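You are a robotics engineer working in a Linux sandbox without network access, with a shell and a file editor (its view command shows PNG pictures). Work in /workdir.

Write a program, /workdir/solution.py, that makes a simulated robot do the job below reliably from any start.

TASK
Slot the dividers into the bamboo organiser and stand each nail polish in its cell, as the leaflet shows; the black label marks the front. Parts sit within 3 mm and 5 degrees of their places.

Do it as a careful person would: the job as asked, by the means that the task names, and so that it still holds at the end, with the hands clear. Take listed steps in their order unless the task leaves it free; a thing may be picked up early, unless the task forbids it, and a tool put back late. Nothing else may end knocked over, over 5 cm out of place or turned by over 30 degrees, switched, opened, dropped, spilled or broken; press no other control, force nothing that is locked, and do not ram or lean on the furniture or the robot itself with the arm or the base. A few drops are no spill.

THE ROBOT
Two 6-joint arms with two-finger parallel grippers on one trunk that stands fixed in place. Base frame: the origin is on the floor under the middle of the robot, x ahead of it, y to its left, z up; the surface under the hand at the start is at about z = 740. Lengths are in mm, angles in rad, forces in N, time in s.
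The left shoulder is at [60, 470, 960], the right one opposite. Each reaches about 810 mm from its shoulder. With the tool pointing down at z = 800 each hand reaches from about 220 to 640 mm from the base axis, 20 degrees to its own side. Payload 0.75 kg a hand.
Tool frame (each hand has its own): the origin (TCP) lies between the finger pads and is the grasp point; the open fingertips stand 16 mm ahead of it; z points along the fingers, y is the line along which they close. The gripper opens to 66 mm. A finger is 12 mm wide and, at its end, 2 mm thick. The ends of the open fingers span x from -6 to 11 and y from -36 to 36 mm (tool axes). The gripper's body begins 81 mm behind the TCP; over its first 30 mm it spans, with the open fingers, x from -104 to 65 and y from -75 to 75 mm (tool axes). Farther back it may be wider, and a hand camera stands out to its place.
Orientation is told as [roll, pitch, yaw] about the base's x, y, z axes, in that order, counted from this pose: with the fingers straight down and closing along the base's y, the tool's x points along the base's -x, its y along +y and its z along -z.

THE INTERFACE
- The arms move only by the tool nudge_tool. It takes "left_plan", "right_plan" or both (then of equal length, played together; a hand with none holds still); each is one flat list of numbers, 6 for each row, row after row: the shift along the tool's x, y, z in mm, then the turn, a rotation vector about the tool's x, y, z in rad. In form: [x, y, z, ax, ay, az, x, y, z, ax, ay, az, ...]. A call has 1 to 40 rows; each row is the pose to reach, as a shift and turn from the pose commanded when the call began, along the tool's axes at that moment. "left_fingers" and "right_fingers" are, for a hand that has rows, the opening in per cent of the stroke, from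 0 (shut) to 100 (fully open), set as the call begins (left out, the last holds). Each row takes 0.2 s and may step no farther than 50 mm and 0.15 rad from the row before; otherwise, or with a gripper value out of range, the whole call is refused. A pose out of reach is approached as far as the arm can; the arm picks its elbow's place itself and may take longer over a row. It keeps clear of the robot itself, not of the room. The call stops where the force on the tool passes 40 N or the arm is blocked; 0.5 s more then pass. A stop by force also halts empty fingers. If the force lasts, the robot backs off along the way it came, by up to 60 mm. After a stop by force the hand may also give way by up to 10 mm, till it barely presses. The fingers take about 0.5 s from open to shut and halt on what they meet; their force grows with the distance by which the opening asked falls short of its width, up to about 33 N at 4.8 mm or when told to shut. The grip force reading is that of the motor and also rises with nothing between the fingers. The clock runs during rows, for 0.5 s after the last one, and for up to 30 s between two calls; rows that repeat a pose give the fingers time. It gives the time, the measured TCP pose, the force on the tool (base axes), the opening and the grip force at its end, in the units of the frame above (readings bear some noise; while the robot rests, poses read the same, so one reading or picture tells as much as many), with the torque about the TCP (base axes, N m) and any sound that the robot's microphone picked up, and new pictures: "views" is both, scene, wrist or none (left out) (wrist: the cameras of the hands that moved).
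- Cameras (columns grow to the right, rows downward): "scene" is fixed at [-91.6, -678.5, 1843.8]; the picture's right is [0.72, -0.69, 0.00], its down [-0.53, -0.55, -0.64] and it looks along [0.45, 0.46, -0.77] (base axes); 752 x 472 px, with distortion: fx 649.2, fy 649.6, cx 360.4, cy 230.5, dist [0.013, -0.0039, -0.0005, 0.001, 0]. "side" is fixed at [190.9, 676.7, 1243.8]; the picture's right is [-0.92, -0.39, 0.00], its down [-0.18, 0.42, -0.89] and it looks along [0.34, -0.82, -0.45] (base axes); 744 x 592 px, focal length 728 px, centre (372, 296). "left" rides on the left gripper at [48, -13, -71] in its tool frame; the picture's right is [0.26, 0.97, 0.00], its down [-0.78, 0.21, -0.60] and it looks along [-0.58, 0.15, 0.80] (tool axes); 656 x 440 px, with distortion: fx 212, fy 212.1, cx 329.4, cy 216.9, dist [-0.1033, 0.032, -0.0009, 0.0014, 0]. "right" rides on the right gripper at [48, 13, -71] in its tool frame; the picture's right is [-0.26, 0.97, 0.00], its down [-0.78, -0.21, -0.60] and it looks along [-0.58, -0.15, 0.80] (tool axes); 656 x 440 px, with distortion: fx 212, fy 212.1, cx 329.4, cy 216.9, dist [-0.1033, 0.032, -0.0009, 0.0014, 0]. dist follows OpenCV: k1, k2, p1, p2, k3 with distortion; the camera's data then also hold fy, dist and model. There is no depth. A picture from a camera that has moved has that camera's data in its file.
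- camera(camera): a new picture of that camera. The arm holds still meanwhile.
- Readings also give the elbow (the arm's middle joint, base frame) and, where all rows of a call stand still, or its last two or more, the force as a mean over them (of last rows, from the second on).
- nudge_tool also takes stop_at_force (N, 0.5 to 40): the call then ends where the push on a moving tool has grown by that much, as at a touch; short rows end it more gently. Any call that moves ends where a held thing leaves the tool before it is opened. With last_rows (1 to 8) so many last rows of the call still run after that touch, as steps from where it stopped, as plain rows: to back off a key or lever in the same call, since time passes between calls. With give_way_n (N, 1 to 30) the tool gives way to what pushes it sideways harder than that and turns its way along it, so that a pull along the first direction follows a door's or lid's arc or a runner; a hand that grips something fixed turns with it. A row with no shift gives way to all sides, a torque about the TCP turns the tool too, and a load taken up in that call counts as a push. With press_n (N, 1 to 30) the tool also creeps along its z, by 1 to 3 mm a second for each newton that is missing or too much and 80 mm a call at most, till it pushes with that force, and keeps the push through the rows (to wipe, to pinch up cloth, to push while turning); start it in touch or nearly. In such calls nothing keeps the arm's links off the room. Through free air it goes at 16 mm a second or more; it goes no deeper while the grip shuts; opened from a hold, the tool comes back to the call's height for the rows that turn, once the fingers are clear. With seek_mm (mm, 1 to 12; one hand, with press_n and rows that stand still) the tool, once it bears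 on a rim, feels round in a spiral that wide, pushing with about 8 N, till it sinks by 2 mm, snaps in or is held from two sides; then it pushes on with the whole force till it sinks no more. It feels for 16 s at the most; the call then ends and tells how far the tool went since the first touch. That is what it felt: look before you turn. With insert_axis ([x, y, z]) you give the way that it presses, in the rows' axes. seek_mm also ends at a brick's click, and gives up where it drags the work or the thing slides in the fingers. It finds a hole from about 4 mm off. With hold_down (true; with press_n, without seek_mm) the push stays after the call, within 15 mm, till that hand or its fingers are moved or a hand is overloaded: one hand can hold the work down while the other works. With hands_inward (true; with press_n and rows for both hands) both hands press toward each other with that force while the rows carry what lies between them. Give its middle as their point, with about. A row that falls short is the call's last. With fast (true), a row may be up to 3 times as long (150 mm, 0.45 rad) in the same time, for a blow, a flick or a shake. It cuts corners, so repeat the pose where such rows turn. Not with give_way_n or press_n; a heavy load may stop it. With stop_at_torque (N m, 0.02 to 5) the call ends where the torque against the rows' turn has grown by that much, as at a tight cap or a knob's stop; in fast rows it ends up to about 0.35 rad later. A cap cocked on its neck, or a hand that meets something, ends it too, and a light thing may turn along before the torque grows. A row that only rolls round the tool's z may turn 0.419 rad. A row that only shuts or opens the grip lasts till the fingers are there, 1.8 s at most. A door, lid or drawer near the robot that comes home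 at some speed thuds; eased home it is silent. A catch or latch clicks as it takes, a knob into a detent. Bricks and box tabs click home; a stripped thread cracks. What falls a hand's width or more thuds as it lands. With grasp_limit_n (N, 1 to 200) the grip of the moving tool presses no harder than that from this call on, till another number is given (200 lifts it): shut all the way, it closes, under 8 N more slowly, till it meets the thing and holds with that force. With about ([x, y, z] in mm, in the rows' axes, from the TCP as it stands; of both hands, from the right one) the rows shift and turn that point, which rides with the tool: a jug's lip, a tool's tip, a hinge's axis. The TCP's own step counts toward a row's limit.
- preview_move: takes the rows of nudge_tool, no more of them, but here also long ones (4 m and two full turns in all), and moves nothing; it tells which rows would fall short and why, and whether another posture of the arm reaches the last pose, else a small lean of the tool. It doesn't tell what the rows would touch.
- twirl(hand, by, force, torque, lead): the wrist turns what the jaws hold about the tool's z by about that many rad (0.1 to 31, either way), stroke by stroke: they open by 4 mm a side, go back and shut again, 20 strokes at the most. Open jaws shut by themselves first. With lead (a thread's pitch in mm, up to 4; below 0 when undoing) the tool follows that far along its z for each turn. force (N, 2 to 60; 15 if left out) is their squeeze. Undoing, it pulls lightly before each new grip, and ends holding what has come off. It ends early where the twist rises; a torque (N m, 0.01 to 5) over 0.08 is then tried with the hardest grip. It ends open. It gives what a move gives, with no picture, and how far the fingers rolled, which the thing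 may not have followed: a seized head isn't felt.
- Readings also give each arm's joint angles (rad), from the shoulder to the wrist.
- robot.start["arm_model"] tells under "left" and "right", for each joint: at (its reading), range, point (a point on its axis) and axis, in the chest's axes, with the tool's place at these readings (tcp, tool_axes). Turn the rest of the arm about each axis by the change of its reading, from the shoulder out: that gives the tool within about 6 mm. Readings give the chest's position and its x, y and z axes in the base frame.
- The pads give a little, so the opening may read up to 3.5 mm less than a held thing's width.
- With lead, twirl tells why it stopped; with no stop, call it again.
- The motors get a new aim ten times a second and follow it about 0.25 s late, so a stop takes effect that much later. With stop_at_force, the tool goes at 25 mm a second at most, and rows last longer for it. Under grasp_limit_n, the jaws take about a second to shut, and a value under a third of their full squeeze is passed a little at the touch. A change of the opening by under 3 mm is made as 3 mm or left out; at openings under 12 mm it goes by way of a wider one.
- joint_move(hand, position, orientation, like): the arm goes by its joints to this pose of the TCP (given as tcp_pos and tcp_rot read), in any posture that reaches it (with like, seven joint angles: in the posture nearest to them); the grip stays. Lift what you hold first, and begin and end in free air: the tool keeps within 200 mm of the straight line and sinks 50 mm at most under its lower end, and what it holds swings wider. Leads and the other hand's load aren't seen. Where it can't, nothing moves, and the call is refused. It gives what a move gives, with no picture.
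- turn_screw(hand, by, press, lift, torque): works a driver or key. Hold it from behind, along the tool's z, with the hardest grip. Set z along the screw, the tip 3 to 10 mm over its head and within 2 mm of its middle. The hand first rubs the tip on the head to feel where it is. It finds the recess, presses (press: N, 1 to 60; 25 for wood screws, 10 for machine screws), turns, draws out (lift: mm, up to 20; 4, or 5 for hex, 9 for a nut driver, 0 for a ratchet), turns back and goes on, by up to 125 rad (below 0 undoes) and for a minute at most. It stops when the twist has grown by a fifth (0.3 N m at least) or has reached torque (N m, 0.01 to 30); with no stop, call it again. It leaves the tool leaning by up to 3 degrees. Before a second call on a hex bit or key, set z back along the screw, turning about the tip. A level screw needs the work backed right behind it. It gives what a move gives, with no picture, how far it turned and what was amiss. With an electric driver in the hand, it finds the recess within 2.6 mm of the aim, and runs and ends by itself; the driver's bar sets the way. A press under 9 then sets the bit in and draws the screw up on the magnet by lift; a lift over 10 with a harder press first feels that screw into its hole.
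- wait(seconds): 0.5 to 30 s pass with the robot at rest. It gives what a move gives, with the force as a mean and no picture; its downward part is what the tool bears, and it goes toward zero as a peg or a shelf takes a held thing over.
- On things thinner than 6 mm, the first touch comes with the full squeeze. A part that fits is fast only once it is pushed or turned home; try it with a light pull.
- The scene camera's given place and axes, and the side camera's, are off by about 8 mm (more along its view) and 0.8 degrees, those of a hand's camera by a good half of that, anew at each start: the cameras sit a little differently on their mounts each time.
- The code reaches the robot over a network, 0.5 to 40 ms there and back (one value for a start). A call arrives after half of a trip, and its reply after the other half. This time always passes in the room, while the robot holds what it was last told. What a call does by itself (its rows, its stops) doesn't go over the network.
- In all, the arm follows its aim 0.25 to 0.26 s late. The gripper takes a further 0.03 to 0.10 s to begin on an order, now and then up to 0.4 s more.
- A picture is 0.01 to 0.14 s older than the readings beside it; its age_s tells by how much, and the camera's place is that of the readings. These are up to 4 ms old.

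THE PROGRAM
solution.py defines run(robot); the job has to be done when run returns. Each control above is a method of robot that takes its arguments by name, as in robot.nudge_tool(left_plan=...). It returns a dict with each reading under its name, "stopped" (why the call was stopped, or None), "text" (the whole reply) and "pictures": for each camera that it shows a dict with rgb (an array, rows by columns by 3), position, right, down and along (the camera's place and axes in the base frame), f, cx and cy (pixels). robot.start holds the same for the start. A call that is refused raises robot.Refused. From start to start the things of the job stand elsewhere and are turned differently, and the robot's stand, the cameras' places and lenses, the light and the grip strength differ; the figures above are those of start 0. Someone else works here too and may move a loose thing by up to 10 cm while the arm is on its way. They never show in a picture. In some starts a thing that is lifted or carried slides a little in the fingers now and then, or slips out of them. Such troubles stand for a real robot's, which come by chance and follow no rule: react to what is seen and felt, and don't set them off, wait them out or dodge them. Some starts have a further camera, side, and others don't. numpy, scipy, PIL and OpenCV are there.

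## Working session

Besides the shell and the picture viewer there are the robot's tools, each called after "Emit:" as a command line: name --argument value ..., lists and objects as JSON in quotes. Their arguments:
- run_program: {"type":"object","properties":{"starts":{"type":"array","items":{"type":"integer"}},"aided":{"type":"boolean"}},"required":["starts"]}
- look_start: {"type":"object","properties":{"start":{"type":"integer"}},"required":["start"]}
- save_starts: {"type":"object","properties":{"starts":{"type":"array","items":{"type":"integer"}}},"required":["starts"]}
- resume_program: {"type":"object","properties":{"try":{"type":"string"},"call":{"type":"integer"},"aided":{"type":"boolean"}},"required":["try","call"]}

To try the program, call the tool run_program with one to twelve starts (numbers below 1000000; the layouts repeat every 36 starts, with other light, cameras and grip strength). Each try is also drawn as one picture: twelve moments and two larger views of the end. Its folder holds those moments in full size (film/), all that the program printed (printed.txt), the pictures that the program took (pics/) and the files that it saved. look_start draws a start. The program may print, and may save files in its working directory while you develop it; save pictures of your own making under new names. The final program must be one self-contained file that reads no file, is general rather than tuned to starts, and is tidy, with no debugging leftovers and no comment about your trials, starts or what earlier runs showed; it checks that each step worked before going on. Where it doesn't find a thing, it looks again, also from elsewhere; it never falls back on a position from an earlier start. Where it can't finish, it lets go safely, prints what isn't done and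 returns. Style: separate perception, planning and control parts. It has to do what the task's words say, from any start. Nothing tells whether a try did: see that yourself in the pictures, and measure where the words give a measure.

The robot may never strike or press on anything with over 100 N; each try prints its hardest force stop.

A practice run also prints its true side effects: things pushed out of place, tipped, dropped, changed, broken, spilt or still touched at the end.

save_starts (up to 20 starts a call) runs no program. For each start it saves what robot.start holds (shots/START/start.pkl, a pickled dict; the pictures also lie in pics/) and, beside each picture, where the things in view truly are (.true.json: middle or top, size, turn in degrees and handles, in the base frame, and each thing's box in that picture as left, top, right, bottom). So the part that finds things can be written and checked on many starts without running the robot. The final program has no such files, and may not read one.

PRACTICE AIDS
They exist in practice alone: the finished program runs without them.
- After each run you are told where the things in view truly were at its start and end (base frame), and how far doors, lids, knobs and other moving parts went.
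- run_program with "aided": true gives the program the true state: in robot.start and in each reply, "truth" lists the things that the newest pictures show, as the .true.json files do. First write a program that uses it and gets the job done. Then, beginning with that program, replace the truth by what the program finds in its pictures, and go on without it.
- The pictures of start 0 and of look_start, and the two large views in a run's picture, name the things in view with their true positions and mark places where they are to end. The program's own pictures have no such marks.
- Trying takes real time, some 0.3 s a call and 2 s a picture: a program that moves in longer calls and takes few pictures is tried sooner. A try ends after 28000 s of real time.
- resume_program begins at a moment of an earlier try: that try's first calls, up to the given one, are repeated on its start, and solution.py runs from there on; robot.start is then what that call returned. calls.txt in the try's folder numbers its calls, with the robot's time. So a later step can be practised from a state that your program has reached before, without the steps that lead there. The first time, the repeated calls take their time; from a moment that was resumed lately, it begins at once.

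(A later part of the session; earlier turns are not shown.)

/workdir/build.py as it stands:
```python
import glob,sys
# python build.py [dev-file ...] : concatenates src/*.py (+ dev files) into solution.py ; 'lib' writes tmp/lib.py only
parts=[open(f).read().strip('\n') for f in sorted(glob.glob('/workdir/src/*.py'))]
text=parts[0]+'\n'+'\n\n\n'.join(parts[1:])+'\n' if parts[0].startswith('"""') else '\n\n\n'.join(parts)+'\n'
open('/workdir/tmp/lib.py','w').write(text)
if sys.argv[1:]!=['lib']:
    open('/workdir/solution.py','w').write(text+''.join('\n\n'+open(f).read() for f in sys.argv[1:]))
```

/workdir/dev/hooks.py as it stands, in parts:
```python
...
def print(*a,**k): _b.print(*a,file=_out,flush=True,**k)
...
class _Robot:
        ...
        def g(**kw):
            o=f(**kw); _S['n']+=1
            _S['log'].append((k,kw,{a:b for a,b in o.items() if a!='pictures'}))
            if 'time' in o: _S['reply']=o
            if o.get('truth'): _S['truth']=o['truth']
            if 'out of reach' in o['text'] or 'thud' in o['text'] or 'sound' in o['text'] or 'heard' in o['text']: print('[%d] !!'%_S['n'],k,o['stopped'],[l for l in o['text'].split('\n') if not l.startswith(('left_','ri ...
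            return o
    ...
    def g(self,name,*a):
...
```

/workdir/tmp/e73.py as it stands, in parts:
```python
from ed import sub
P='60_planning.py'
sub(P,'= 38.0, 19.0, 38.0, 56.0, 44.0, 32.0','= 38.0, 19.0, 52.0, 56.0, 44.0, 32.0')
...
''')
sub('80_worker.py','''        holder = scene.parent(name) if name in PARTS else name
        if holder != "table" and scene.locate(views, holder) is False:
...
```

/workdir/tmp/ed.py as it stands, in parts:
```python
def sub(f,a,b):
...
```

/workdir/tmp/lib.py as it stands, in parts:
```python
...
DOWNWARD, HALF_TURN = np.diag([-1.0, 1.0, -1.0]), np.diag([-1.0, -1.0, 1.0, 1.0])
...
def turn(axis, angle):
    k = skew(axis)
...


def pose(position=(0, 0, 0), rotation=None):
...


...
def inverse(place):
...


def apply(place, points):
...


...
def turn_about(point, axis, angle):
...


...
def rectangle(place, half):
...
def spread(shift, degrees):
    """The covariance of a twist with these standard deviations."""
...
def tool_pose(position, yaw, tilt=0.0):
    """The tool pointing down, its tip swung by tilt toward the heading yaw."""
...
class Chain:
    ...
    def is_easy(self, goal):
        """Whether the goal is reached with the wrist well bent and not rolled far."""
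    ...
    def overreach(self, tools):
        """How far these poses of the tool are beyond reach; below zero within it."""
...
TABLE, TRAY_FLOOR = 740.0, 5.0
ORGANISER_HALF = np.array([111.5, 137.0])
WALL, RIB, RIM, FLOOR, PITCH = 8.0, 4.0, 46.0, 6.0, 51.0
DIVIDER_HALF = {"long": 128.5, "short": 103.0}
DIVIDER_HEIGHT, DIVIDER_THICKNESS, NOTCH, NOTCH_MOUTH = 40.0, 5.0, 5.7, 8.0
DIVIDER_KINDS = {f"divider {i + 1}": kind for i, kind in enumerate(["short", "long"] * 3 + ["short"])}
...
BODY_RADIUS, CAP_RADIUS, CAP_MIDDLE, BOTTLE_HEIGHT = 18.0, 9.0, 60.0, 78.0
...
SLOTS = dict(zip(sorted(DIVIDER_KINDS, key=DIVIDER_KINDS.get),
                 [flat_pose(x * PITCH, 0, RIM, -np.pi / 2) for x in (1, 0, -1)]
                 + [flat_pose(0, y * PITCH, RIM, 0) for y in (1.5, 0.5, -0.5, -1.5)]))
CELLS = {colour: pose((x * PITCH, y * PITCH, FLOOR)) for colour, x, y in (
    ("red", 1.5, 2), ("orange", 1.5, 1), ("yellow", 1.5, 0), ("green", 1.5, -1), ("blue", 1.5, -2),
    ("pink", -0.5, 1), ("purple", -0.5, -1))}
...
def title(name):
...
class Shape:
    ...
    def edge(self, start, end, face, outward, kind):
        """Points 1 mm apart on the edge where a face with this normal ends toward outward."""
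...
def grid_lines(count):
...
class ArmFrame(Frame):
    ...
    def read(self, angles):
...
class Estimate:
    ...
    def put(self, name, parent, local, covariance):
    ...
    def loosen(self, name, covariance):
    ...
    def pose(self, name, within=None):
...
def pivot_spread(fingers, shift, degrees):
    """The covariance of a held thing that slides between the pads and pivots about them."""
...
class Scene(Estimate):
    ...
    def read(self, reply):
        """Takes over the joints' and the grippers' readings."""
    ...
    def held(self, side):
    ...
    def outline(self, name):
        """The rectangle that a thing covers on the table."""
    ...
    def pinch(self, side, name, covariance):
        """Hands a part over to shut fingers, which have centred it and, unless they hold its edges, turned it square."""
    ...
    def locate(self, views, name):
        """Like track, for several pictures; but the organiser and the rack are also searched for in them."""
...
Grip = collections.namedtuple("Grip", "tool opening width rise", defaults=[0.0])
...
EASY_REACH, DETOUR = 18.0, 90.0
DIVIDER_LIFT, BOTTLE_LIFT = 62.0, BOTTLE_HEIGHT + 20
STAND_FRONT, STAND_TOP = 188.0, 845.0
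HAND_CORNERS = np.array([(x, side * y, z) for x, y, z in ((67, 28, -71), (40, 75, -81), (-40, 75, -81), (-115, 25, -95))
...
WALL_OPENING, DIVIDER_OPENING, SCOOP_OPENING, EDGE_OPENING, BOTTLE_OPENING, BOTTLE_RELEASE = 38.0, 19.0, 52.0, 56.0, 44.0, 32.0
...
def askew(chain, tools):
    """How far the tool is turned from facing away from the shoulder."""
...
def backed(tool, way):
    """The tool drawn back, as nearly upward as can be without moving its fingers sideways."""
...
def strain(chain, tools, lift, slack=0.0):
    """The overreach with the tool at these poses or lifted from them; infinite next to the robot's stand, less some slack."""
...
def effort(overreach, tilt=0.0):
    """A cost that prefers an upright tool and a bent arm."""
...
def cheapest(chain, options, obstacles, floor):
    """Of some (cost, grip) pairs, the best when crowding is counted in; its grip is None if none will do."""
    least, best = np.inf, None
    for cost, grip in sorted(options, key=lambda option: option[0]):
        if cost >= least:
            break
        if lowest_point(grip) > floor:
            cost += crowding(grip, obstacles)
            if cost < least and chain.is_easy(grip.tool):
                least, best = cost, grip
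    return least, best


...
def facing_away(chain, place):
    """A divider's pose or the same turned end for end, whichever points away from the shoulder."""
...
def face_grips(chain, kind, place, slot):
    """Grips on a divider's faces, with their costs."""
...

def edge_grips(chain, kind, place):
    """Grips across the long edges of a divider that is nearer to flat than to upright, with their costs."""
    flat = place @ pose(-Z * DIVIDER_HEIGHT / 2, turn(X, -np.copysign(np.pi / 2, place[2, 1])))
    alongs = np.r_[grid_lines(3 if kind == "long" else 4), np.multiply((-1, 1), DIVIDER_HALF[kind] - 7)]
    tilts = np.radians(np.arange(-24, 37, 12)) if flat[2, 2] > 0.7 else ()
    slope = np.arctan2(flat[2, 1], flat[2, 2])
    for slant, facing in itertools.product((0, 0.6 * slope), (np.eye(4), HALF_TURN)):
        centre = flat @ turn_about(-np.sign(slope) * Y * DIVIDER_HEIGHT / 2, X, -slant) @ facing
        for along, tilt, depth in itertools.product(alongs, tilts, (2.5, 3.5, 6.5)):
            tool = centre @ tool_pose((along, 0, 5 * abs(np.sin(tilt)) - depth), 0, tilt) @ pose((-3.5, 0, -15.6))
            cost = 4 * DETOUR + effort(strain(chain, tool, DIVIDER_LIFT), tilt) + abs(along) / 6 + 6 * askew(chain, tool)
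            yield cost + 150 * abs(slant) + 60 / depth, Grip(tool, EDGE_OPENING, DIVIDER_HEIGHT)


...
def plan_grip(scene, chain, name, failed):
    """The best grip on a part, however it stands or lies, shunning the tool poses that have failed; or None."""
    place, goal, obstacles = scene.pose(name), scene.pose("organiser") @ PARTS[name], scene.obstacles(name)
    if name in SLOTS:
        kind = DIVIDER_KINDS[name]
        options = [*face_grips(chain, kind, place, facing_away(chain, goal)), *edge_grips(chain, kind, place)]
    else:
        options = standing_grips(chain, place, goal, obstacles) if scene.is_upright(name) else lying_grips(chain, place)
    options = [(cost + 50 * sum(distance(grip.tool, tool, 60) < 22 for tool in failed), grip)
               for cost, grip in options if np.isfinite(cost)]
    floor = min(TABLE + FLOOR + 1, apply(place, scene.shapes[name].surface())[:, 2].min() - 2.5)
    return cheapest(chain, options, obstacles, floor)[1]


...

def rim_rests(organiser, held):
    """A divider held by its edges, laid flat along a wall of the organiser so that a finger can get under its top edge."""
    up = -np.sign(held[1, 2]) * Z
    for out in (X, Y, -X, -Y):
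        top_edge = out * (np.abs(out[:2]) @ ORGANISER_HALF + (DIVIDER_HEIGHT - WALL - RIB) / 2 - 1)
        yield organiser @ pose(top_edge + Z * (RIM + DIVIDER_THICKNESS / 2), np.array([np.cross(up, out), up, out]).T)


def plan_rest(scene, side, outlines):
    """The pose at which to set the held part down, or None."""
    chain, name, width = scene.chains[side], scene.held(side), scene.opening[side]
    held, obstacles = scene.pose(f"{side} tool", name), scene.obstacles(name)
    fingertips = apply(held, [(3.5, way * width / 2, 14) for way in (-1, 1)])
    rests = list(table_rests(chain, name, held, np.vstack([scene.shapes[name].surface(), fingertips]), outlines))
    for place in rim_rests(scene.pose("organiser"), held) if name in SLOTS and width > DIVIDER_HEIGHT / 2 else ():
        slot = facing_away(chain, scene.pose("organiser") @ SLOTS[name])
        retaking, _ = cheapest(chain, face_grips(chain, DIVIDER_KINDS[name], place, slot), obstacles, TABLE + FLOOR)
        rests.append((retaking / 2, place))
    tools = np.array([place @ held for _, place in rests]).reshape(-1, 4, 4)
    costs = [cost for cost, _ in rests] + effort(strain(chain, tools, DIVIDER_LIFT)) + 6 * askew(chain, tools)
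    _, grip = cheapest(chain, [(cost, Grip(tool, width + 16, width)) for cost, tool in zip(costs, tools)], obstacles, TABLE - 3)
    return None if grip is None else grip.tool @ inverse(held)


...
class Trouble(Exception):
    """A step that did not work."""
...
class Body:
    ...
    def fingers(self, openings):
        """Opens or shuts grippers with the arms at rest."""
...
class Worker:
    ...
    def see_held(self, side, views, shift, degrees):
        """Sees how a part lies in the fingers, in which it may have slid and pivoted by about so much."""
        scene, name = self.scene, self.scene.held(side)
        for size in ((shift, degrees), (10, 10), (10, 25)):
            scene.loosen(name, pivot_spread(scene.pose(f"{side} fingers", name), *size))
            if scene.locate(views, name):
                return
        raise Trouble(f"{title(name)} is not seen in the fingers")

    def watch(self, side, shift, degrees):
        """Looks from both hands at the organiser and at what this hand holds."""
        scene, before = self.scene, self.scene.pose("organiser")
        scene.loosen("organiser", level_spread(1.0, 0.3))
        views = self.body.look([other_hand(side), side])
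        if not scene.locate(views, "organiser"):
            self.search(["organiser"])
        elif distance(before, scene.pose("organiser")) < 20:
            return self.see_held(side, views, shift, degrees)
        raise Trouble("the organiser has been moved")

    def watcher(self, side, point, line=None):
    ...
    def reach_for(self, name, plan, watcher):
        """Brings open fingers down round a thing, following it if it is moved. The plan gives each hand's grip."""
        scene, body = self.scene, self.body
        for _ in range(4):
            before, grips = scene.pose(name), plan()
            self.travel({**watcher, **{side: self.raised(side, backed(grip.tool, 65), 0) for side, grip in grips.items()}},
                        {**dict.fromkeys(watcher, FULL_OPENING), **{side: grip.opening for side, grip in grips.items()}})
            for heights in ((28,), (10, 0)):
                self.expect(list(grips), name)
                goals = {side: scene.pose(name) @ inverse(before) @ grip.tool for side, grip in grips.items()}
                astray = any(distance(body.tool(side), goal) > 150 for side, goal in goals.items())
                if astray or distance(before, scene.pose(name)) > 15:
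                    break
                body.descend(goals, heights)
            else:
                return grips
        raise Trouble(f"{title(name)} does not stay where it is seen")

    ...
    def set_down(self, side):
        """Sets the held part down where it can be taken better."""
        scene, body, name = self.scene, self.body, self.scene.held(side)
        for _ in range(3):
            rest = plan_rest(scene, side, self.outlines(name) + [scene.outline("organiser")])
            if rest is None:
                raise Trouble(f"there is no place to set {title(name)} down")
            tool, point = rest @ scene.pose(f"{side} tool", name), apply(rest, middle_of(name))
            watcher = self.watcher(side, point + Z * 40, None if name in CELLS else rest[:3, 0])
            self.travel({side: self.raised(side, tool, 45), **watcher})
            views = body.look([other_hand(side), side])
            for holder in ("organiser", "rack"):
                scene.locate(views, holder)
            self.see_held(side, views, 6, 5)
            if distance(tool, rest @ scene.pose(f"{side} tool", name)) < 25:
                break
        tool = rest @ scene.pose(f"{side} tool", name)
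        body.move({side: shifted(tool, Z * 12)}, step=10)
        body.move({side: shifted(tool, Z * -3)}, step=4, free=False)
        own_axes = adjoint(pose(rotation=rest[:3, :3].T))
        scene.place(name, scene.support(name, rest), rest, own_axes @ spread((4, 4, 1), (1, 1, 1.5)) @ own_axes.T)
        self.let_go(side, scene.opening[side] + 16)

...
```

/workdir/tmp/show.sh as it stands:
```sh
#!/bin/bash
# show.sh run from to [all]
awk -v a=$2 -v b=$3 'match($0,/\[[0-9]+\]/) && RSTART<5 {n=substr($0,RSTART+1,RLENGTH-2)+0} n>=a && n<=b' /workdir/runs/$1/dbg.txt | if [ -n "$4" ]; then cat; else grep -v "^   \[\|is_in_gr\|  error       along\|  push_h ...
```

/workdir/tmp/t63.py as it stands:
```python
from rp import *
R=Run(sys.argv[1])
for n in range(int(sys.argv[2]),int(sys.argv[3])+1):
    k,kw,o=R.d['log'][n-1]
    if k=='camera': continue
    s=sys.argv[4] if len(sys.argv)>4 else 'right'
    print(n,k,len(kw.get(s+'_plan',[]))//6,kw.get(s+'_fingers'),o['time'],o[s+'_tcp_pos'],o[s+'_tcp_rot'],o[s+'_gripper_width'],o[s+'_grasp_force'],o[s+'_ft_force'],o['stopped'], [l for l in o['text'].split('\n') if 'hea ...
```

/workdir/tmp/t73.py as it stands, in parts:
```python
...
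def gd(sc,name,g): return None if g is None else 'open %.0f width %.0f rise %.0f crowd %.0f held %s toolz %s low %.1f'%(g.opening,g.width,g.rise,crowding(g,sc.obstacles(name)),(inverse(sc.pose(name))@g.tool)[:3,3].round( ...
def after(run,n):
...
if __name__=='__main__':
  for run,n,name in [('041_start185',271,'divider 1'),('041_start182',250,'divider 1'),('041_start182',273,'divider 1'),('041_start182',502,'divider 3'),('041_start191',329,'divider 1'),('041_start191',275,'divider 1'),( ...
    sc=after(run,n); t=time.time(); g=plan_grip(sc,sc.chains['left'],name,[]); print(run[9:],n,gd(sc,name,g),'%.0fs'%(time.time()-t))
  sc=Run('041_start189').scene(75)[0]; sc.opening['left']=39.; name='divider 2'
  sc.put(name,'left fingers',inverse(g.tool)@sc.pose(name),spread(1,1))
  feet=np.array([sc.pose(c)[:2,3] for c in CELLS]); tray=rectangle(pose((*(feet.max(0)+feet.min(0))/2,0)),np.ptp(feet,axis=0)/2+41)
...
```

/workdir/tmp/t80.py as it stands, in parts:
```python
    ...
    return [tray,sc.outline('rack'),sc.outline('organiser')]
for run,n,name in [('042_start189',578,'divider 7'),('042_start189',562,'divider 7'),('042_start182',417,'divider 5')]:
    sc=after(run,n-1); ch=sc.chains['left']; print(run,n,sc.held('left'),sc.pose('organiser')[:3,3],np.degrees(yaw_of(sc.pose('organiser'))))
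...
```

```bash
cd /workdir && bash tmp/show.sh 042_start185 262 300 all | cut -c1-220; cd tmp; python t63.py 042_start185 270 286 left; cd ..; ls runs/042_start185/d27* runs/042_start185/d28*
```

```text
   [263] left : rack 0.84/561 s-1.0 div1 0.95/264 s-1.0 div1 0.95/265 s-1.0 div1 0.76/263 s-1.0 | div1 true-est [ 1.  -1.8 -1.9] tilt 90
[267] t=529 hover divider 1
[267] t=529 set_down left
      rest [369. 120. 787.] z-axis [ 0.25  0.97 -0.  ] x-axis [-0.97  0.25  0.01]
   [269] right: orgr 0.86/488 s-1.0 
   [270] left : orgr 0.87/659 s-1.0 
   [269] right: rack 0.88/304 s-1.0 
   [270] left : rack 0.36/28 s-1.0 
   [269] right: div1 0.88/78 s-1.0 div1 0.88/77 s-1.0 div1 0.77/79 s-1.0 | div1 true-est [-1.   1.8 -1.8] tilt 89
   [270] left : div1 0.73/243 s-1.0 div1 0.80/243 s-1.0 div1 0.54/237 s-1.0 | div1 true-est [-0.1  1.   1.9] tilt 89
[274] TROUBLE short divider 1 cannot be brought to its place as it is held
      is_in_grooves along 0.2 side [33.  33.1] up [2. 2.] F [0.0, -0.3, -7.2]
[274] t=543 take divider 1
      grip divider 1 [369. 120. 787.] z-axis [ 0.25  0.97 -0.  ] x-axis [-0.97  0.25  0.01] open 52 width 5 crowd 8 held [ 26.   4. -18.] tilt -0
   [276] left : orgr 0.86/720 s-1.0 div1 0.84/243 s-1.0 div1 0.85/243 s-1.0 div1 0.69/248 s-1.0 | div1 true-est [ 0.3 -1.5 -0.6] tilt 90
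      grip divider 1 [370. 124. 786.] z-axis [ 0.25  0.97 -0.07] x-axis [-0.97  0.25  0.01] open 52 width 5 crowd 0 held [ 26.   2. -18.] tilt -0
   [278] left : orgr 0.83/697 s-1.0 div1 0.83/241 s-1.0 div1 0.86/240 s-1.0 div1 0.68/245 s-1.0 | div1 true-est [ 0.4 -1.3 -0.3] tilt 90
   [280] left : orgr 0.88/692 s-1.0 div1 0.83/253 s-1.0 div1 0.86/253 s-1.0 div1 0.63/259 s-1.0 | div1 true-est [ 0.3 -1.3 -0.3] tilt 90
[284] TROUBLE short divider 1 is not in the fingers
[286] t=561 seek divider 1
   [288] left : orgr 0.70/574 s-1.0 orgr 0.44/664 s-1.0 orgr 0.43/533 s-1.0 orgr 0.53/476 s-1.0 orgr 0.70/574 s-1.0 rack 0.93/186 s-1.0 div1 0.37/91 s-1.0 div1 0.37/ 
   [290] left : orgr 0.68/535 s-1.0 orgr 0.67/536 s-1.0 orgr 0.37/460 s-1.0 orgr 0.60/402 s-1.0 orgr 0.47/729 s-1.0 rack 0.83/251 s-1.0 div1 0.30/40 s-1.0 div1 0.20/ 
   [292] left : orgr 0.74/651 s-1.0 orgr 0.38/755 s-1.0 orgr 0.41/555 s-1.0 orgr 0.60/445 s-1.0 orgr 0.45/838 s-1.0 rack 0.91/242 s-1.0 div1 0.10/48 s-1.0 div1 0.12/ 
      suspect 1 [364. 113. 786.] z-axis [ 0.17  0.98 -0.08] x-axis [-0.98  0.17  0.01]
   [294] left : orgr 0.71/603 s-1.0 orgr 0.44/684 s-1.0 orgr 0.47/580 s-1.0 orgr 0.58/514 s-1.0 orgr 0.71/602 s-1.0 rack 0.95/239 s-1.0 div1 0.00/34 s-1.0 div1 0.34/ | di
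   [296] left : orgr 0.86/455 s-1.0 rack 0.82/266 s-1.0 div1 0.92/120 s-1.0 div1 0.92/120 s-1.0 div1 0.72/121 s-1.0 | div1 true-est [ 1.  -0.2 -0.2] tilt 90
   [298] left : orgr 0.91/537 s-1.0 rack 0.92/261 s-1.0 div1 0.88/128 s-1.0 div1 0.88/128 s-1.0 div1 0.72/129 s-1.0 | div1 true-est [ 1.  -0.1 -0.2] tilt 90
      is_in_grooves along 1.4 side [17.1 34.4] up [3.5 4. ] F [0.9, -1.8, -6.4]
[298] t=589 take divider 1
      grip divider 1 [365. 113. 785.] z-axis [ 0.17  0.98 -0.08] x-axis [-0.99  0.17  0.  ] open 52 width 5 crowd 54 held [-26.   2. -18.] tilt 0
   [300] left : orgr 0.86/633 s-1.0 div1 0.82/211 s-1.0 div1 0.87/211 s-1.0 div1 0.62/215 s-1.0 | div1 true-est [ 1.  -0.4  0.3] tilt 90
271 nudge_tool 7 None 536.7 [339.9, 105.9, 810.8] [0.021, -0.017, -0.323] 38.7 33.2 [-1.0, 0.8, 3.6] None []
272 nudge_tool 8 None 538.8 [340.7, 105.0, 797.6] [0.01, -0.03, -0.332] 38.7 32.8 [3.8, -0.2, 11.5] None []
273 nudge_tool 4 82.87878787878788 540.1 [340.3, 105.1, 796.5] [0.011, -0.03, -0.335] 54.9 0.0 [-0.8, 0.9, 1.7] None []
274 nudge_tool 10 None 542.7 [342.4, 107.7, 873.3] [0.012, -0.031, -0.323] 54.9 0.1 [0.0, -0.3, -7.2] None []
275 nudge_tool 15 78.78787878787878 546.4 [339.6, 151.7, 833.2] [-0.745, -0.017, -0.333] 51.7 0.0 [1.9, -0.1, 5.5] None []
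277 nudge_tool 3 78.78787878787878 548.0 [340.5, 155.5, 830.8] [-0.745, -0.009, -0.346] 51.7 0.0 [-9.3, 3.1, 2.9] None []
279 nudge_tool 8 None 550.6 [335.0, 130.5, 805.3] [-0.768, -0.031, -0.335] 51.7 0.0 [-5.3, 5.4, 5.6] None []
281 nudge_tool 5 None 552.6 [327.9, 116.8, 791.1] [-0.768, -0.035, -0.342] 51.7 0.0 [-6.4, 5.8, 5.9] None []
282 nudge_tool 4 None 553.9 [325.5, 109.8, 785.7] [-0.768, -0.033, -0.342] 51.7 0.0 [-6.2, 6.3, 5.2] None []
283 nudge_tool 11 None 556.6 [325.9, 110.5, 817.6] [-0.766, -0.035, -0.344] 51.7 0.0 [6.6, -6.3, -8.8] None []
284 nudge_tool 4 0.0 558.2 [325.3, 110.6, 818.4] [-0.764, -0.035, -0.346] 0.0 25.4 [2.3, -2.3, -6.2] None []
285 nudge_tool 4 21.21212121212121 559.5 [325.3, 110.9, 818.4] [-0.763, -0.036, -0.347] 14.0 0.0 [8.2, -4.9, -6.9] None []
286 nudge_tool 7 None 561.4 [326.0, 111.5, 868.6] [-0.759, -0.041, -0.344] 14.0 0.0 [0.4, -1.6, -7.4] None []
runs/042_start185/d270.jpg
runs/042_start185/d276.jpg
runs/042_start185/d278.jpg
runs/042_start185/d280.jpg
runs/042_start185/d288.jpg
```

```bash
cd /workdir && python tmp/mont.py 2 0.8 runs/042_start185/d276.jpg runs/042_start185/d280.jpg runs/042_start185/d288.jpg runs/042_start185/d296.jpg; grep -n "FINGER_HULLS\|PAD_MIDDLE" -A4 src/20_models.py | head -50
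```

```text
18:FULL_OPENING, PAD_MIDDLE = 66.0, np.array([3.0, 0, 8])
19-
20-# The leaflet: long dividers first, then the short ones, then the bottles.
21-SLOTS = dict(zip(sorted(DIVIDER_KINDS, key=DIVIDER_KINDS.get),
22-                 [flat_pose(x * PITCH, 0, RIM, -np.pi / 2) for x in (1, 0, -1)]
--
210:FINGER_HULLS = [np.array(corners, float) for corners in (
211-    [(8.4, 0, 15.6), (-1.4, 0, 15.5), (8.4, 2.3, 14.8), (20, 27, -42), (22, 3, -42), (-26, 7, -53), (-22, 22, -53)],
212-    [(31, 3, -51), (31, 26, -51), (24, 26, -42), (32, 28, -59), (28, 28, -67), (-26, 6, -53), (-26, 6, -68),
213-     (22, 3, -70), (22, 30, -70)])]
214-FINGER_OUTLINE = [((8.58, 2.25, 14.66), (17.18, 20.85, -28.17), Y), ((-0.59, -0.26, 15.62), (-23.66, 6.15, -47.47), -X),
```

View /workdir/tmp/a.png

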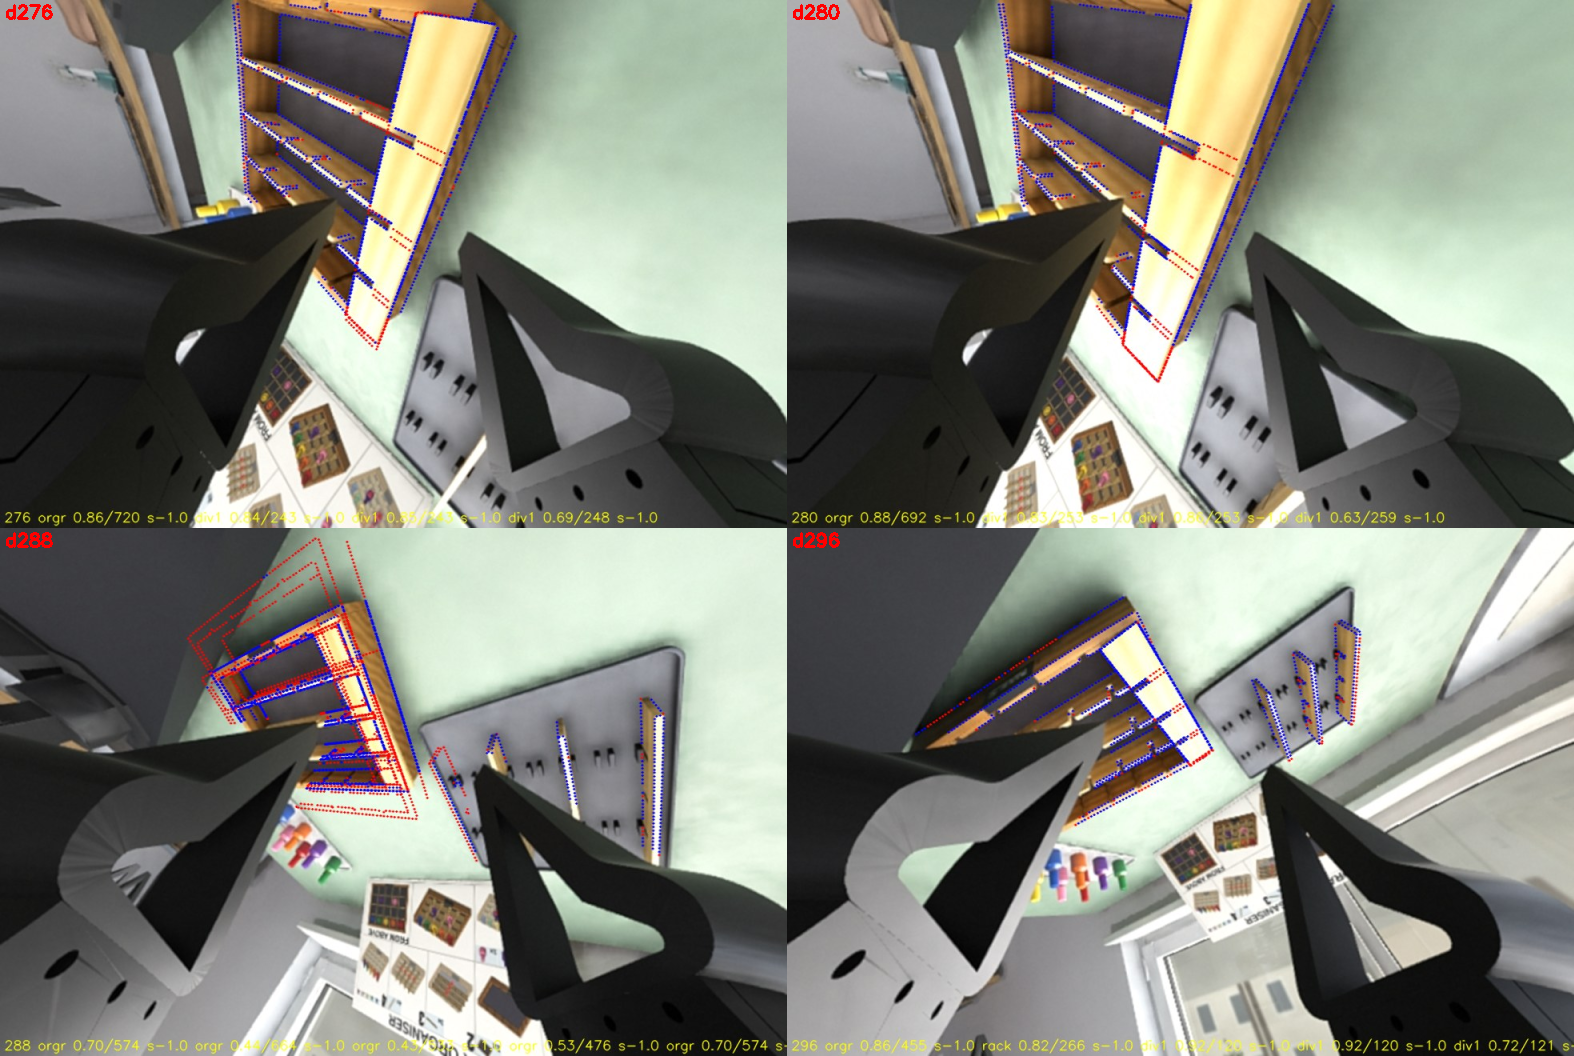

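```bash
cd /workdir/tmp && python t63.py 042_start189 512 530 left; bash show.sh 042_start189 508 530 all | cut -c1-200; cat t72.py; cat ed.py
```

```text
513 nudge_tool 5 None 955.8 [542.4, 278.5, 778.9] [-0.004, 0.019, -0.356] 56.0 0.1 [-4.6, 3.2, 3.8] None []
514 nudge_tool 4 None 957.1 [543.3, 280.0, 769.6] [-0.004, 0.019, -0.356] 56.0 0.0 [-2.2, 0.1, 4.0] None []
515 nudge_tool 4 0.0 958.5 [544.5, 280.5, 769.3] [0.0, 0.014, -0.358] 38.9 33.0 [5.2, -1.6, 6.8] None []
516 nudge_tool 9 None 960.8 [545.1, 280.3, 829.0] [0.0, 0.018, -0.358] 38.9 32.5 [0.3, -0.1, -7.1] None []
517 nudge_tool 28 None 968.2 [319.5, 311.2, 800.8] [0.002, 0.002, -1.852] 38.9 33.1 [2.3, -1.5, 5.6] None []
520 nudge_tool 8 None 971.7 [320.0, 314.3, 767.3] [0.096, 0.009, -1.836] 38.9 33.6 [2.8, -1.3, 5.3] None []
521 nudge_tool 9 None 974.2 [319.1, 313.7, 758.2] [0.098, 0.012, -1.838] 38.9 33.3 [-2.0, 0.8, 4.5] stopped in row 9 (left hand): the force on the tool passed its limit at 44 N (the readings are from after the stop); the commanded pose is now the measured one []
522 nudge_tool 14 None 977.5 [320.2, 315.7, 870.7] [0.096, 0.012, -1.836] 38.9 32.5 [-0.2, 0.2, -8.5] None []
523 joint_move 0 None 978.3 [320.5, 315.5, 871.2] [0.1, 0.012, -1.838] 38.9 32.7 [7.9, -4.9, -3.5] None []
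524 nudge_tool 6 None 981.0 [321.3, 311.2, 802.3] [-0.002, 0.0, -1.847] 38.9 33.1 [-7.8, 4.0, 3.7] None []
527 nudge_tool 8 None 984.4 [318.5, 312.8, 766.1] [-0.005, 0.002, -1.838] 38.9 33.2 [2.7, -1.5, 4.5] None []
528 nudge_tool 8 None 986.5 [319.6, 312.5, 756.2] [-0.007, 0.004, -1.836] 38.9 33.4 [-9.4, 7.1, 25.2] None []
529 nudge_tool 4 83.18181818181819 987.9 [324.8, 310.8, 757.0] [0.014, -0.002, -1.841] 54.8 0.1 [-0.7, 2.4, 7.6] None []
530 nudge_tool 10 None 990.5 [322.6, 309.1, 837.2] [0.024, -0.006, -1.845] 54.8 0.0 [-0.2, 0.7, -8.6] None []
   [508] left : orgr 0.97/374 s-1.0 rack 0.00/0 s-1.0 div7 1.00/130 s-1.0 div7 1.00/130 s-1.0 div7 0.83/130 s-1.0 
      is_in_grooves along -14.0 side [480.2 531.9] up [-25.6 -25.1] F [0.2, -1.8, -8.0]
[508] t=944 take divider 7
      grip divider 7 [558. 248. 760.] z-axis [-0.33 -0.95  0.01] x-axis [-0.95  0.33 -0.  ] open 56 width 40 crowd 0 held [ 22.  -9. -20.] tilt 85
   [510] left : rack 0.00/0 s-1.0 div7 1.00/230 s-1.0 div7 1.00/230 s-1.0 div7 0.77/231 s-1.0 
   [512] left : rack 0.00/0 s-1.0 div7 0.95/261 s-1.0 div7 0.96/261 s-1.0 div7 0.73/262 s-1.0 
[516] t=961 hover divider 7
[516] t=961 set_down left
      rest [296. 293. 746.] z-axis [-0.97  0.24  0.  ] x-axis [ 0.24  0.97 -0.01]
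   [518] right: orgr 0.00/0 s-1.0 
   [519] left : orgr 0.74/542 s-1.0 orgr 0.50/665 s-1.0 orgr 0.58/380 s-1.0 orgr 0.52/570 s-1.0 orgr 0.62/459 s-1.0 
   [518] right: rack 0.00/0 s-1.0 
   [519] left : rack 0.00/0 s-1.0 
   [518] right: div7 0.82/83 s-1.0 div7 0.75/84 s-1.0 div7 0.69/86 s-1.0 | div7 true-est [-1.2 -3.2  2.8] tilt 91
   [519] left : div7 0.69/238 s-1.0 div7 0.72/239 s-1.0 div7 0.45/242 s-1.0 | div7 true-est [-0.1  0.7  0. ] tilt 91
[521] TROUBLE stopped in row 9 (left hand): the force on the tool passed its limit at 44 N (the readings are from after the stop); the commanded pose is now the measured 
[523] t=978 hover divider 7
[523] t=978 set_down left
      rest [296. 293. 748.] z-axis [-0.96  0.25  0.11] x-axis [ 0.25  0.97 -0.01]
   [525] right: orgr 0.00/0 s-1.0 
   [526] left : orgr 0.75/555 s-1.0 orgr 0.51/669 s-1.0 orgr 0.59/391 s-1.0 orgr 0.53/585 s-1.0 orgr 0.63/472 s-1.0 
   [525] right: rack 0.00/0 s-1.0 
   [526] left : rack 0.00/0 s-1.0 
   [525] right: div7 0.87/82 s-1.0 div7 0.88/84 s-1.0 div7 0.68/87 s-1.0 | div7 true-est [-0.3 -1.   0.9] tilt 91
   [526] left : div7 0.69/238 s-1.0 div7 0.72/239 s-1.0 div7 0.46/244 s-1.0 | div7 true-est [0.1 1.  0.2] tilt 91
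[530] TROUBLE short divider 7 cannot be brought to its place as it is held
      is_in_grooves along -144.4 side [469.2 274.7] up [-42.7 -41.4] F [0.1, 0.0, -8.4]
from rp import *
import re, lib_old as O
for run in sys.argv[1:]:
    R=Run(run); out=''; same=0; tot=0
    for l in open(R.dir+'/dbg.txt'):
        m=re.match(r'\[(\d+)\] t=\d+ (take|put_bottle) (.*)',l)
        if not m: continue
        n=min(k for k in R.order if k>int(m.group(1))); sc,_=R.scene(n); name=m.group(3)
        if m.group(2)=='take':
            ch=sc.chains[hand_for(name)]; a,b=plan_grip(sc,ch,name,[]),O.plan_grip(sc,ch,name,[]); tot+=1
            if a is not None and b is not None and distance(a.tool,b.tool)<0.1: same+=1
            else: out+=' DIFF %s %s'%(name,None if a is None or b is None else round(distance(a.tool,b.tool)))
        elif sc.held('right'):
            held=sc.pose('right tool',name); T=sc.pose('organiser')@CELLS[name]@TURNS@held
            a,b=[(TURNING_COSTS+f(sc.chains['right'],T,sc.obstacles(name))) for f in (cell_costs,O.cell_costs)]
            out+=' %.0f/%.0f%s'%(a.min(),b.min(),'*'*int(a.argmin()!=b.argmin()))
    print(run,same,tot,out,flush=True)
def sub(f,a,b):
    f='/workdir/src/'+f; t=open(f).read(); assert t.count(a)==1,(f,a,t.count(a)); open(f,'w').write(t.replace(a,b))
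```

```bash
cd /workdir/tmp && cat > e80.py <<'E'
from ed import sub
sub('60_planning.py','''            if cost < least and chain.is_easy(grip.tool):
''','''            if cost < least and chain.is_easy(grip.tool) and chain.overreach(backed(grip.tool, APPROACH)) < 0:
''')
sub('60_planning.py','''DIVIDER_LIFT, BOTTLE_LIFT = 62.0, BOTTLE_HEIGHT + 20
''','''APPROACH, DIVIDER_LIFT, BOTTLE_LIFT = 28.0, 62.0, BOTTLE_HEIGHT + 20
''')
sub('80_worker.py','for heights in ((28,), (10, 0)):','for heights in ((APPROACH,), (10, 0)):')
sub('60_planning.py','''def edge_grips(chain, kind, place):
    """Grips across the long edges of a divider that is nearer to flat than to upright, with their costs."""
    flat = place @ pose(-Z * DIVIDER_HEIGHT / 2, turn(X, -np.copysign(np.pi / 2, place[2, 1])))
    alongs = np.r_[grid_lines(3 if kind == "long" else 4), np.multiply((-1, 1), DIVIDER_HALF[kind] - 7)]
    tilts = np.radians(np.arange(-24, 37, 12)) if flat[2, 2] > 0.7 else ()
    slope = np.arctan2(flat[2, 1], flat[2, 2])
    for slant, facing in itertools.product((0, 0.6 * slope), (np.eye(4), HALF_TURN)):
        centre = flat @ turn_about(-np.sign(slope) * Y * DIVIDER_HEIGHT / 2, X, -slant) @ facing
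        for along, tilt, depth in itertools.product(alongs, tilts, (2.5, 3.5, 6.5)):
            tool = centre @ tool_pose((along, 0, 5 * abs(np.sin(tilt)) - depth), 0, tilt) @ pose((-3.5, 0, -15.6))
            cost = 4 * DETOUR + effort(strain(chain, tool, DIVIDER_LIFT), tilt) + abs(along) / 6 + 6 * askew(chain, tool)
            yield cost + 150 * abs(slant) + 60 / depth, Grip(tool, EDGE_OPENING, DIVIDER_HEIGHT)
''','''def rim_rests(scene, chain, name):
    """Poses, with costs, in which a divider lies flat along a wall of the organiser and a finger gets under its top edge.

    They are off the wall's middle, so that its notches do not come over the dividers that carry it.
    """
    organiser, obstacles = scene.pose("organiser"), scene.obstacles(name)
    for out, shift in itertools.product((X, Y, -X, -Y), grid_lines(4) / 2):
        reach, along = np.abs(out[:2]) @ ORGANISER_HALF + (DIVIDER_HEIGHT - WALL - RIB) / 2 - 1, np.cross(Z, out)
        place = organiser @ pose(out * reach + along * shift + Z * (RIM + DIVIDER_THICKNESS / 2), np.array([along, Z, out]).T)
        grips = face_grips(chain, DIVIDER_KINDS[name], place, facing_away(chain, organiser @ SLOTS[name]))
        retaking, _ = cheapest(chain, grips, obstacles, TABLE + FLOOR)
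        if np.isfinite(retaking):
            yield from ((retaking / 2 + abs(shift) / 4, place @ facing) for facing in (np.eye(4), HALF_TURN))


def edge_grips(chain, kind, place, rests):
    """Grips across the long edges of a fallen divider, with their costs; the best ones can take it to one of some rests."""
    flat = pose(-Z * DIVIDER_HEIGHT / 2, turn(X, -np.copysign(np.pi / 2, place[2, 1])))
    alongs = np.r_[grid_lines(3 if kind == "long" else 4), np.multiply((-1, 1), DIVIDER_HALF[kind] - 7)]
    slope = np.arctan2(*(place @ flat)[2, 1:3])
    for slant, facing in itertools.product((0, 0.6 * slope), (np.eye(4), HALF_TURN)):
        centre = place @ flat @ turn_about(-np.sign(slope) * Y * DIVIDER_HEIGHT / 2, X, -slant)
        for along, tilt, depth in itertools.product(alongs, np.radians(np.arange(-24, 37, 12)), (2.5, 3.5, 6.5)):
            hold = facing @ tool_pose((along, 0, 5 * abs(np.sin(tilt)) - depth), 0, tilt) @ pose((-3.5, 0, -15.6))
            tool, laid = centre @ hold, np.reshape(rests, (-1, 4, 4)) @ flat @ hold
            onward = (laid[:, 2, 2] < 0) & (askew(chain, laid) < 2.5) & (strain(chain, laid, DIVIDER_LIFT) < -5)
            cost = effort(strain(chain, tool, DIVIDER_LIFT), tilt) + abs(along) / 6 + 6 * askew(chain, tool) + 150 * abs(slant)
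            yield cost + 60 / depth + DETOUR * (4 if onward.any() else 5), Grip(tool, EDGE_OPENING, DIVIDER_HEIGHT)
''')
sub('60_planning.py','''        kind = DIVIDER_KINDS[name]
        options = [*face_grips(chain, kind, place, facing_away(chain, goal)), *edge_grips(chain, kind, place)]
''','''        options = list(face_grips(chain, DIVIDER_KINDS[name], place, facing_away(chain, goal)))
        if abs(place[2, 1]) > 0.7:
            options += edge_grips(chain, DIVIDER_KINDS[name], place, [rest for _, rest in rim_rests(scene, chain, name)])
''')
t=open('/workdir/src/60_planning.py').read()
i=t.index('def rim_rests(organiser, held):'); j=t.index('def plan_rest(')
open('/workdir/src/60_planning.py','w').write(t[:i]+t[j:])
sub('60_planning.py','''    for place in rim_rests(scene.pose("organiser"), held) if name in SLOTS and width > DIVIDER_HEIGHT / 2 else ():
        slot = facing_away(chain, scene.pose("organiser") @ SLOTS[name])
        retaking, _ = cheapest(chain, face_grips(chain, DIVIDER_KINDS[name], place, slot), obstacles, TABLE + FLOOR)
        rests.append((retaking / 2, place))
''','''    if name in SLOTS and width > DIVIDER_HEIGHT / 2:
        rests += [(cost, place) for cost, place in rim_rests(scene, chain, name) if (place @ held)[2, 2] < 0]
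''')
sub('60_planning.py','(3.5, way * width / 2, 14)','(3.5, way * width / 2, 17)')
sub('80_worker.py','''        """Sees how a part lies in the fingers, in which it may have slid and pivoted by about so much."""
        scene, name = self.scene, self.scene.held(side)
        for size in ((shift, degrees), (10, 10), (10, 25)):
            scene.loosen(name, pivot_spread(scene.pose(f"{side} fingers", name), *size))
            if scene.locate(views, name):
                return
        raise Trouble(f"{title(name)} is not seen in the fingers")
''','''        """Whether it is seen how a part lies in the fingers, in which it may have slid and pivoted by about so much."""
        scene, name = self.scene, self.scene.held(side)
        for size in ((shift, degrees), (10, 10), (10, 25)):
            scene.loosen(name, pivot_spread(scene.pose(f"{side} fingers", name), *size))
            seen = scene.locate(views, name)
            if seen is not False:
                return bool(seen)
        return False
''')
sub('80_worker.py','''            return self.see_held(side, views, shift, degrees)
        raise Trouble("the organiser has been moved")
''','''            if self.see_held(side, views, shift, degrees):
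                return
            raise Trouble(f"{title(scene.held(side))} is not seen in the fingers")
        raise Trouble("the organiser has been moved")
''')
sub('80_worker.py','''        """Sets the held part down where it can be taken better."""''','''        """Sets the held part down where it can be taken better; if the hand hides it, as it was last seen in the fingers."""''')
E
cp lib.py lib_old.py && python e80.py && cd .. && python build.py lib && python tmp/lint.py; grep -n "def grid_lines" -A3 src/*; cd tmp; cat > t81.py <<'E'
from t73 import *
def outl(sc):
    feet=np.array([sc.pose(c)[:2,3] for c in CELLS]); tray=rectangle(pose((*(feet.max(0)+feet.min(0))/2,0)),np.ptp(feet,axis=0)/2+41)
    return [tray,sc.outline('rack'),sc.outline('organiser')]
for run,n,name in [('042_start189',508,'divider 7'),('042_start189',552,'divider 7'),('042_start189',568,'divider 7'),('042_start182',407,'divider 5'),('042_start182',437,'divider 5'),('042_start185',259,'divider 1'),('042_start189',142,'divider 4'),('042_start179',144,'divider 6')]:
    sc=after(run,n); ch=sc.chains['left']; t=time.time(); g=plan_grip(sc,ch,name,[]); print(run,n,gd(sc,name,g),'%.1fs'%(time.time()-t), 'askew %.2f'%askew(ch,g.tool))
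    if g.width<20: continue
    sc.opening['left']=39.; sc.put(name,'left fingers',inverse(g.tool)@sc.pose(name),spread(1,1)); sc.pinch('left',name,spread(1,1))
    t=time.time(); r=plan_rest(sc,'left',outl(sc)); print('   rest',None if r is None else (apply(inverse(sc.pose('organiser')),r[:3,3]).round(),r[:3,2].round(2)),'%.1fs'%(time.time()-t))
    if r is not None:
        sc.place(name,'organiser',r,spread(1,1)); t=time.time(); g=plan_grip(sc,ch,name,[]); print('   then',gd(sc,name,g),'%.1fs'%(time.time()-t))
E
python t81.py
```

```text
unused def run
unused arg effect place
2436 lines; longer than 120/130/140: [67, 0, 0]
src/20_models.py:136:def grid_lines(count):
src/20_models.py-137-    return (np.arange(count) - (count - 1) / 2) * PITCH
src/20_models.py-138-
src/20_models.py-139-
042_start189 508 open 56 width 40 rise 0 crowd 0 held [ 22.  -9. -20.] toolz [-0.   -0.01 -1.  ] low 753.4 1.0s askew 0.05
   rest (array([-250.,  282.,    8.]), array([-0.97,  0.25,  0.  ])) 1.4s
   then open 56 width 40 rise 0 crowd 0 held [ 29. -12. -20.] toolz [-0.  0. -1.] low 744.1 0.9s
042_start189 552 open 56 width 40 rise 0 crowd 0 held [ 29. -12. -20.] toolz [ 0.01 -0.   -1.  ] low 739.1 1.2s askew 1.79
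   rest (array([-38., 150.,  48.]), array([ 0.55,  0.83, -0.  ])) 1.6s
   then open 52 width 5 rise 29 crowd 14 held [-23.  -4. -18.] toolz [-0.24 -0.68 -0.7 ] low 760.5 1.1s
042_start189 568 open 56 width 40 rise 0 crowd 0 held [ 29. -12. -20.] toolz [ 0.01 -0.01 -1.  ] low 739.3 1.0s askew 1.86
   rest (array([-38., 150.,  48.]), array([ 0.55,  0.83, -0.  ])) 1.7s
   then open 52 width 5 rise 29 crowd 8 held [-22.  -7. -14.] toolz [-0.08 -0.74 -0.67] low 763.6 1.1s
042_start182 407 open 56 width 40 rise 0 crowd 437 held [ 96.  15. -20.] toolz [ 0.21 -0.01 -0.98] low 759.7 1.5s askew 0.08
   rest (array([ 13., 150.,  48.]), array([ 0.08,  1.  , -0.  ])) 2.2s
   then open 52 width 5 rise 29 crowd 8 held [-25.   7. -14.] toolz [-0.05 -0.71 -0.71] low 766.5 1.4s
042_start182 437 open 56 width 40 rise 0 crowd 1 held [ 93.   9. -20.] toolz [ 0.05 -0.01 -1.  ] low 782.4 1.4s askew 0.83
   rest (array([ 13., 150.,  48.]), array([ 0.08,  1.  , -0.  ])) 2.3s
   then open 52 width 5 rise 29 crowd 8 held [-26.   7. -14.] toolz [-0.05 -0.71 -0.71] low 766.4 1.5s
042_start185 259 open 56 width 40 rise 0 crowd 10 held [ 22.   9. -20.] toolz [-0.   -0.03 -1.  ] low 751.4 0.5s askew 0.52
   rest (array([ 13., 150.,  49.]), array([ 0.25,  0.97, -0.  ])) 1.3s
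   then open 52 width 5 rise 29 crowd 8 held [ 26.   4. -18.] toolz [-0.18 -0.68 -0.71] low 759.9 0.5s
042_start189 142 open 56 width 40 rise 0 crowd 0 held [-118.  -12.  -20.] toolz [ 0.01  0.5  -0.87] low 749.9 3.1s askew 0.62
   rest (array([125., -13.,  49.]), array([ 0.86,  0.51, -0.  ])) 2.9s
   then open 52 width 5 rise 29 crowd 16 held [-20.  -4. -18.] toolz [-0.4  -0.63 -0.66] low 759.4 2.5s
042_start179 144 open 56 width 40 rise 0 crowd 5 held [-118.    9.  -20.] toolz [ 0.   -0.01 -1.  ] low 754.4 0.8s askew 0.19
   rest (array([ 13., 150.,  49.]), array([0.18, 0.98, 0.  ])) 0.9s
   then open 52 width 5 rise 29 crowd 19 held [  0.   4. -18.] toolz [-0.12 -0.7  -0.71] low 762.3 0.7s
```

```bash
cd /workdir/tmp && ls ../runs | grep ^039 | head -12 | tr '\n' ' '; timeout 560 python t72.py $(ls ../runs | grep ^039 | head -5); cd .. && cat dev/opts.json && python build.py dev/hooks.py
```

```text
039_start160 039_start161 039_start162 039_start163 039_start164 039_start165 039_start170 039_start172 039_start175 039_start179 039_start180 039_start181 039_start160 14 14  1/1 1/1 1/1 5/5 2/2 3/3 3/3
039_start161 14 14  2/2 3/3 2/2 5/5 4/4 3/3 5/5
039_start162 15 15  0/0 2/2 0/0 1/1 2/2 1/1 1/1 4/4
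039_start163 14 14  2/2 0/0 0/0 3/3 1/1 3/3 3/3
039_start164 15 15  0/0 2/2 0/0 1/1 2/2 1/1 3/3 4/4
{"slip":[40,65,2.5],"only":["divider 1","divider 2","divider 3","divider 4","divider 5","divider 6","divider 7"]}
```

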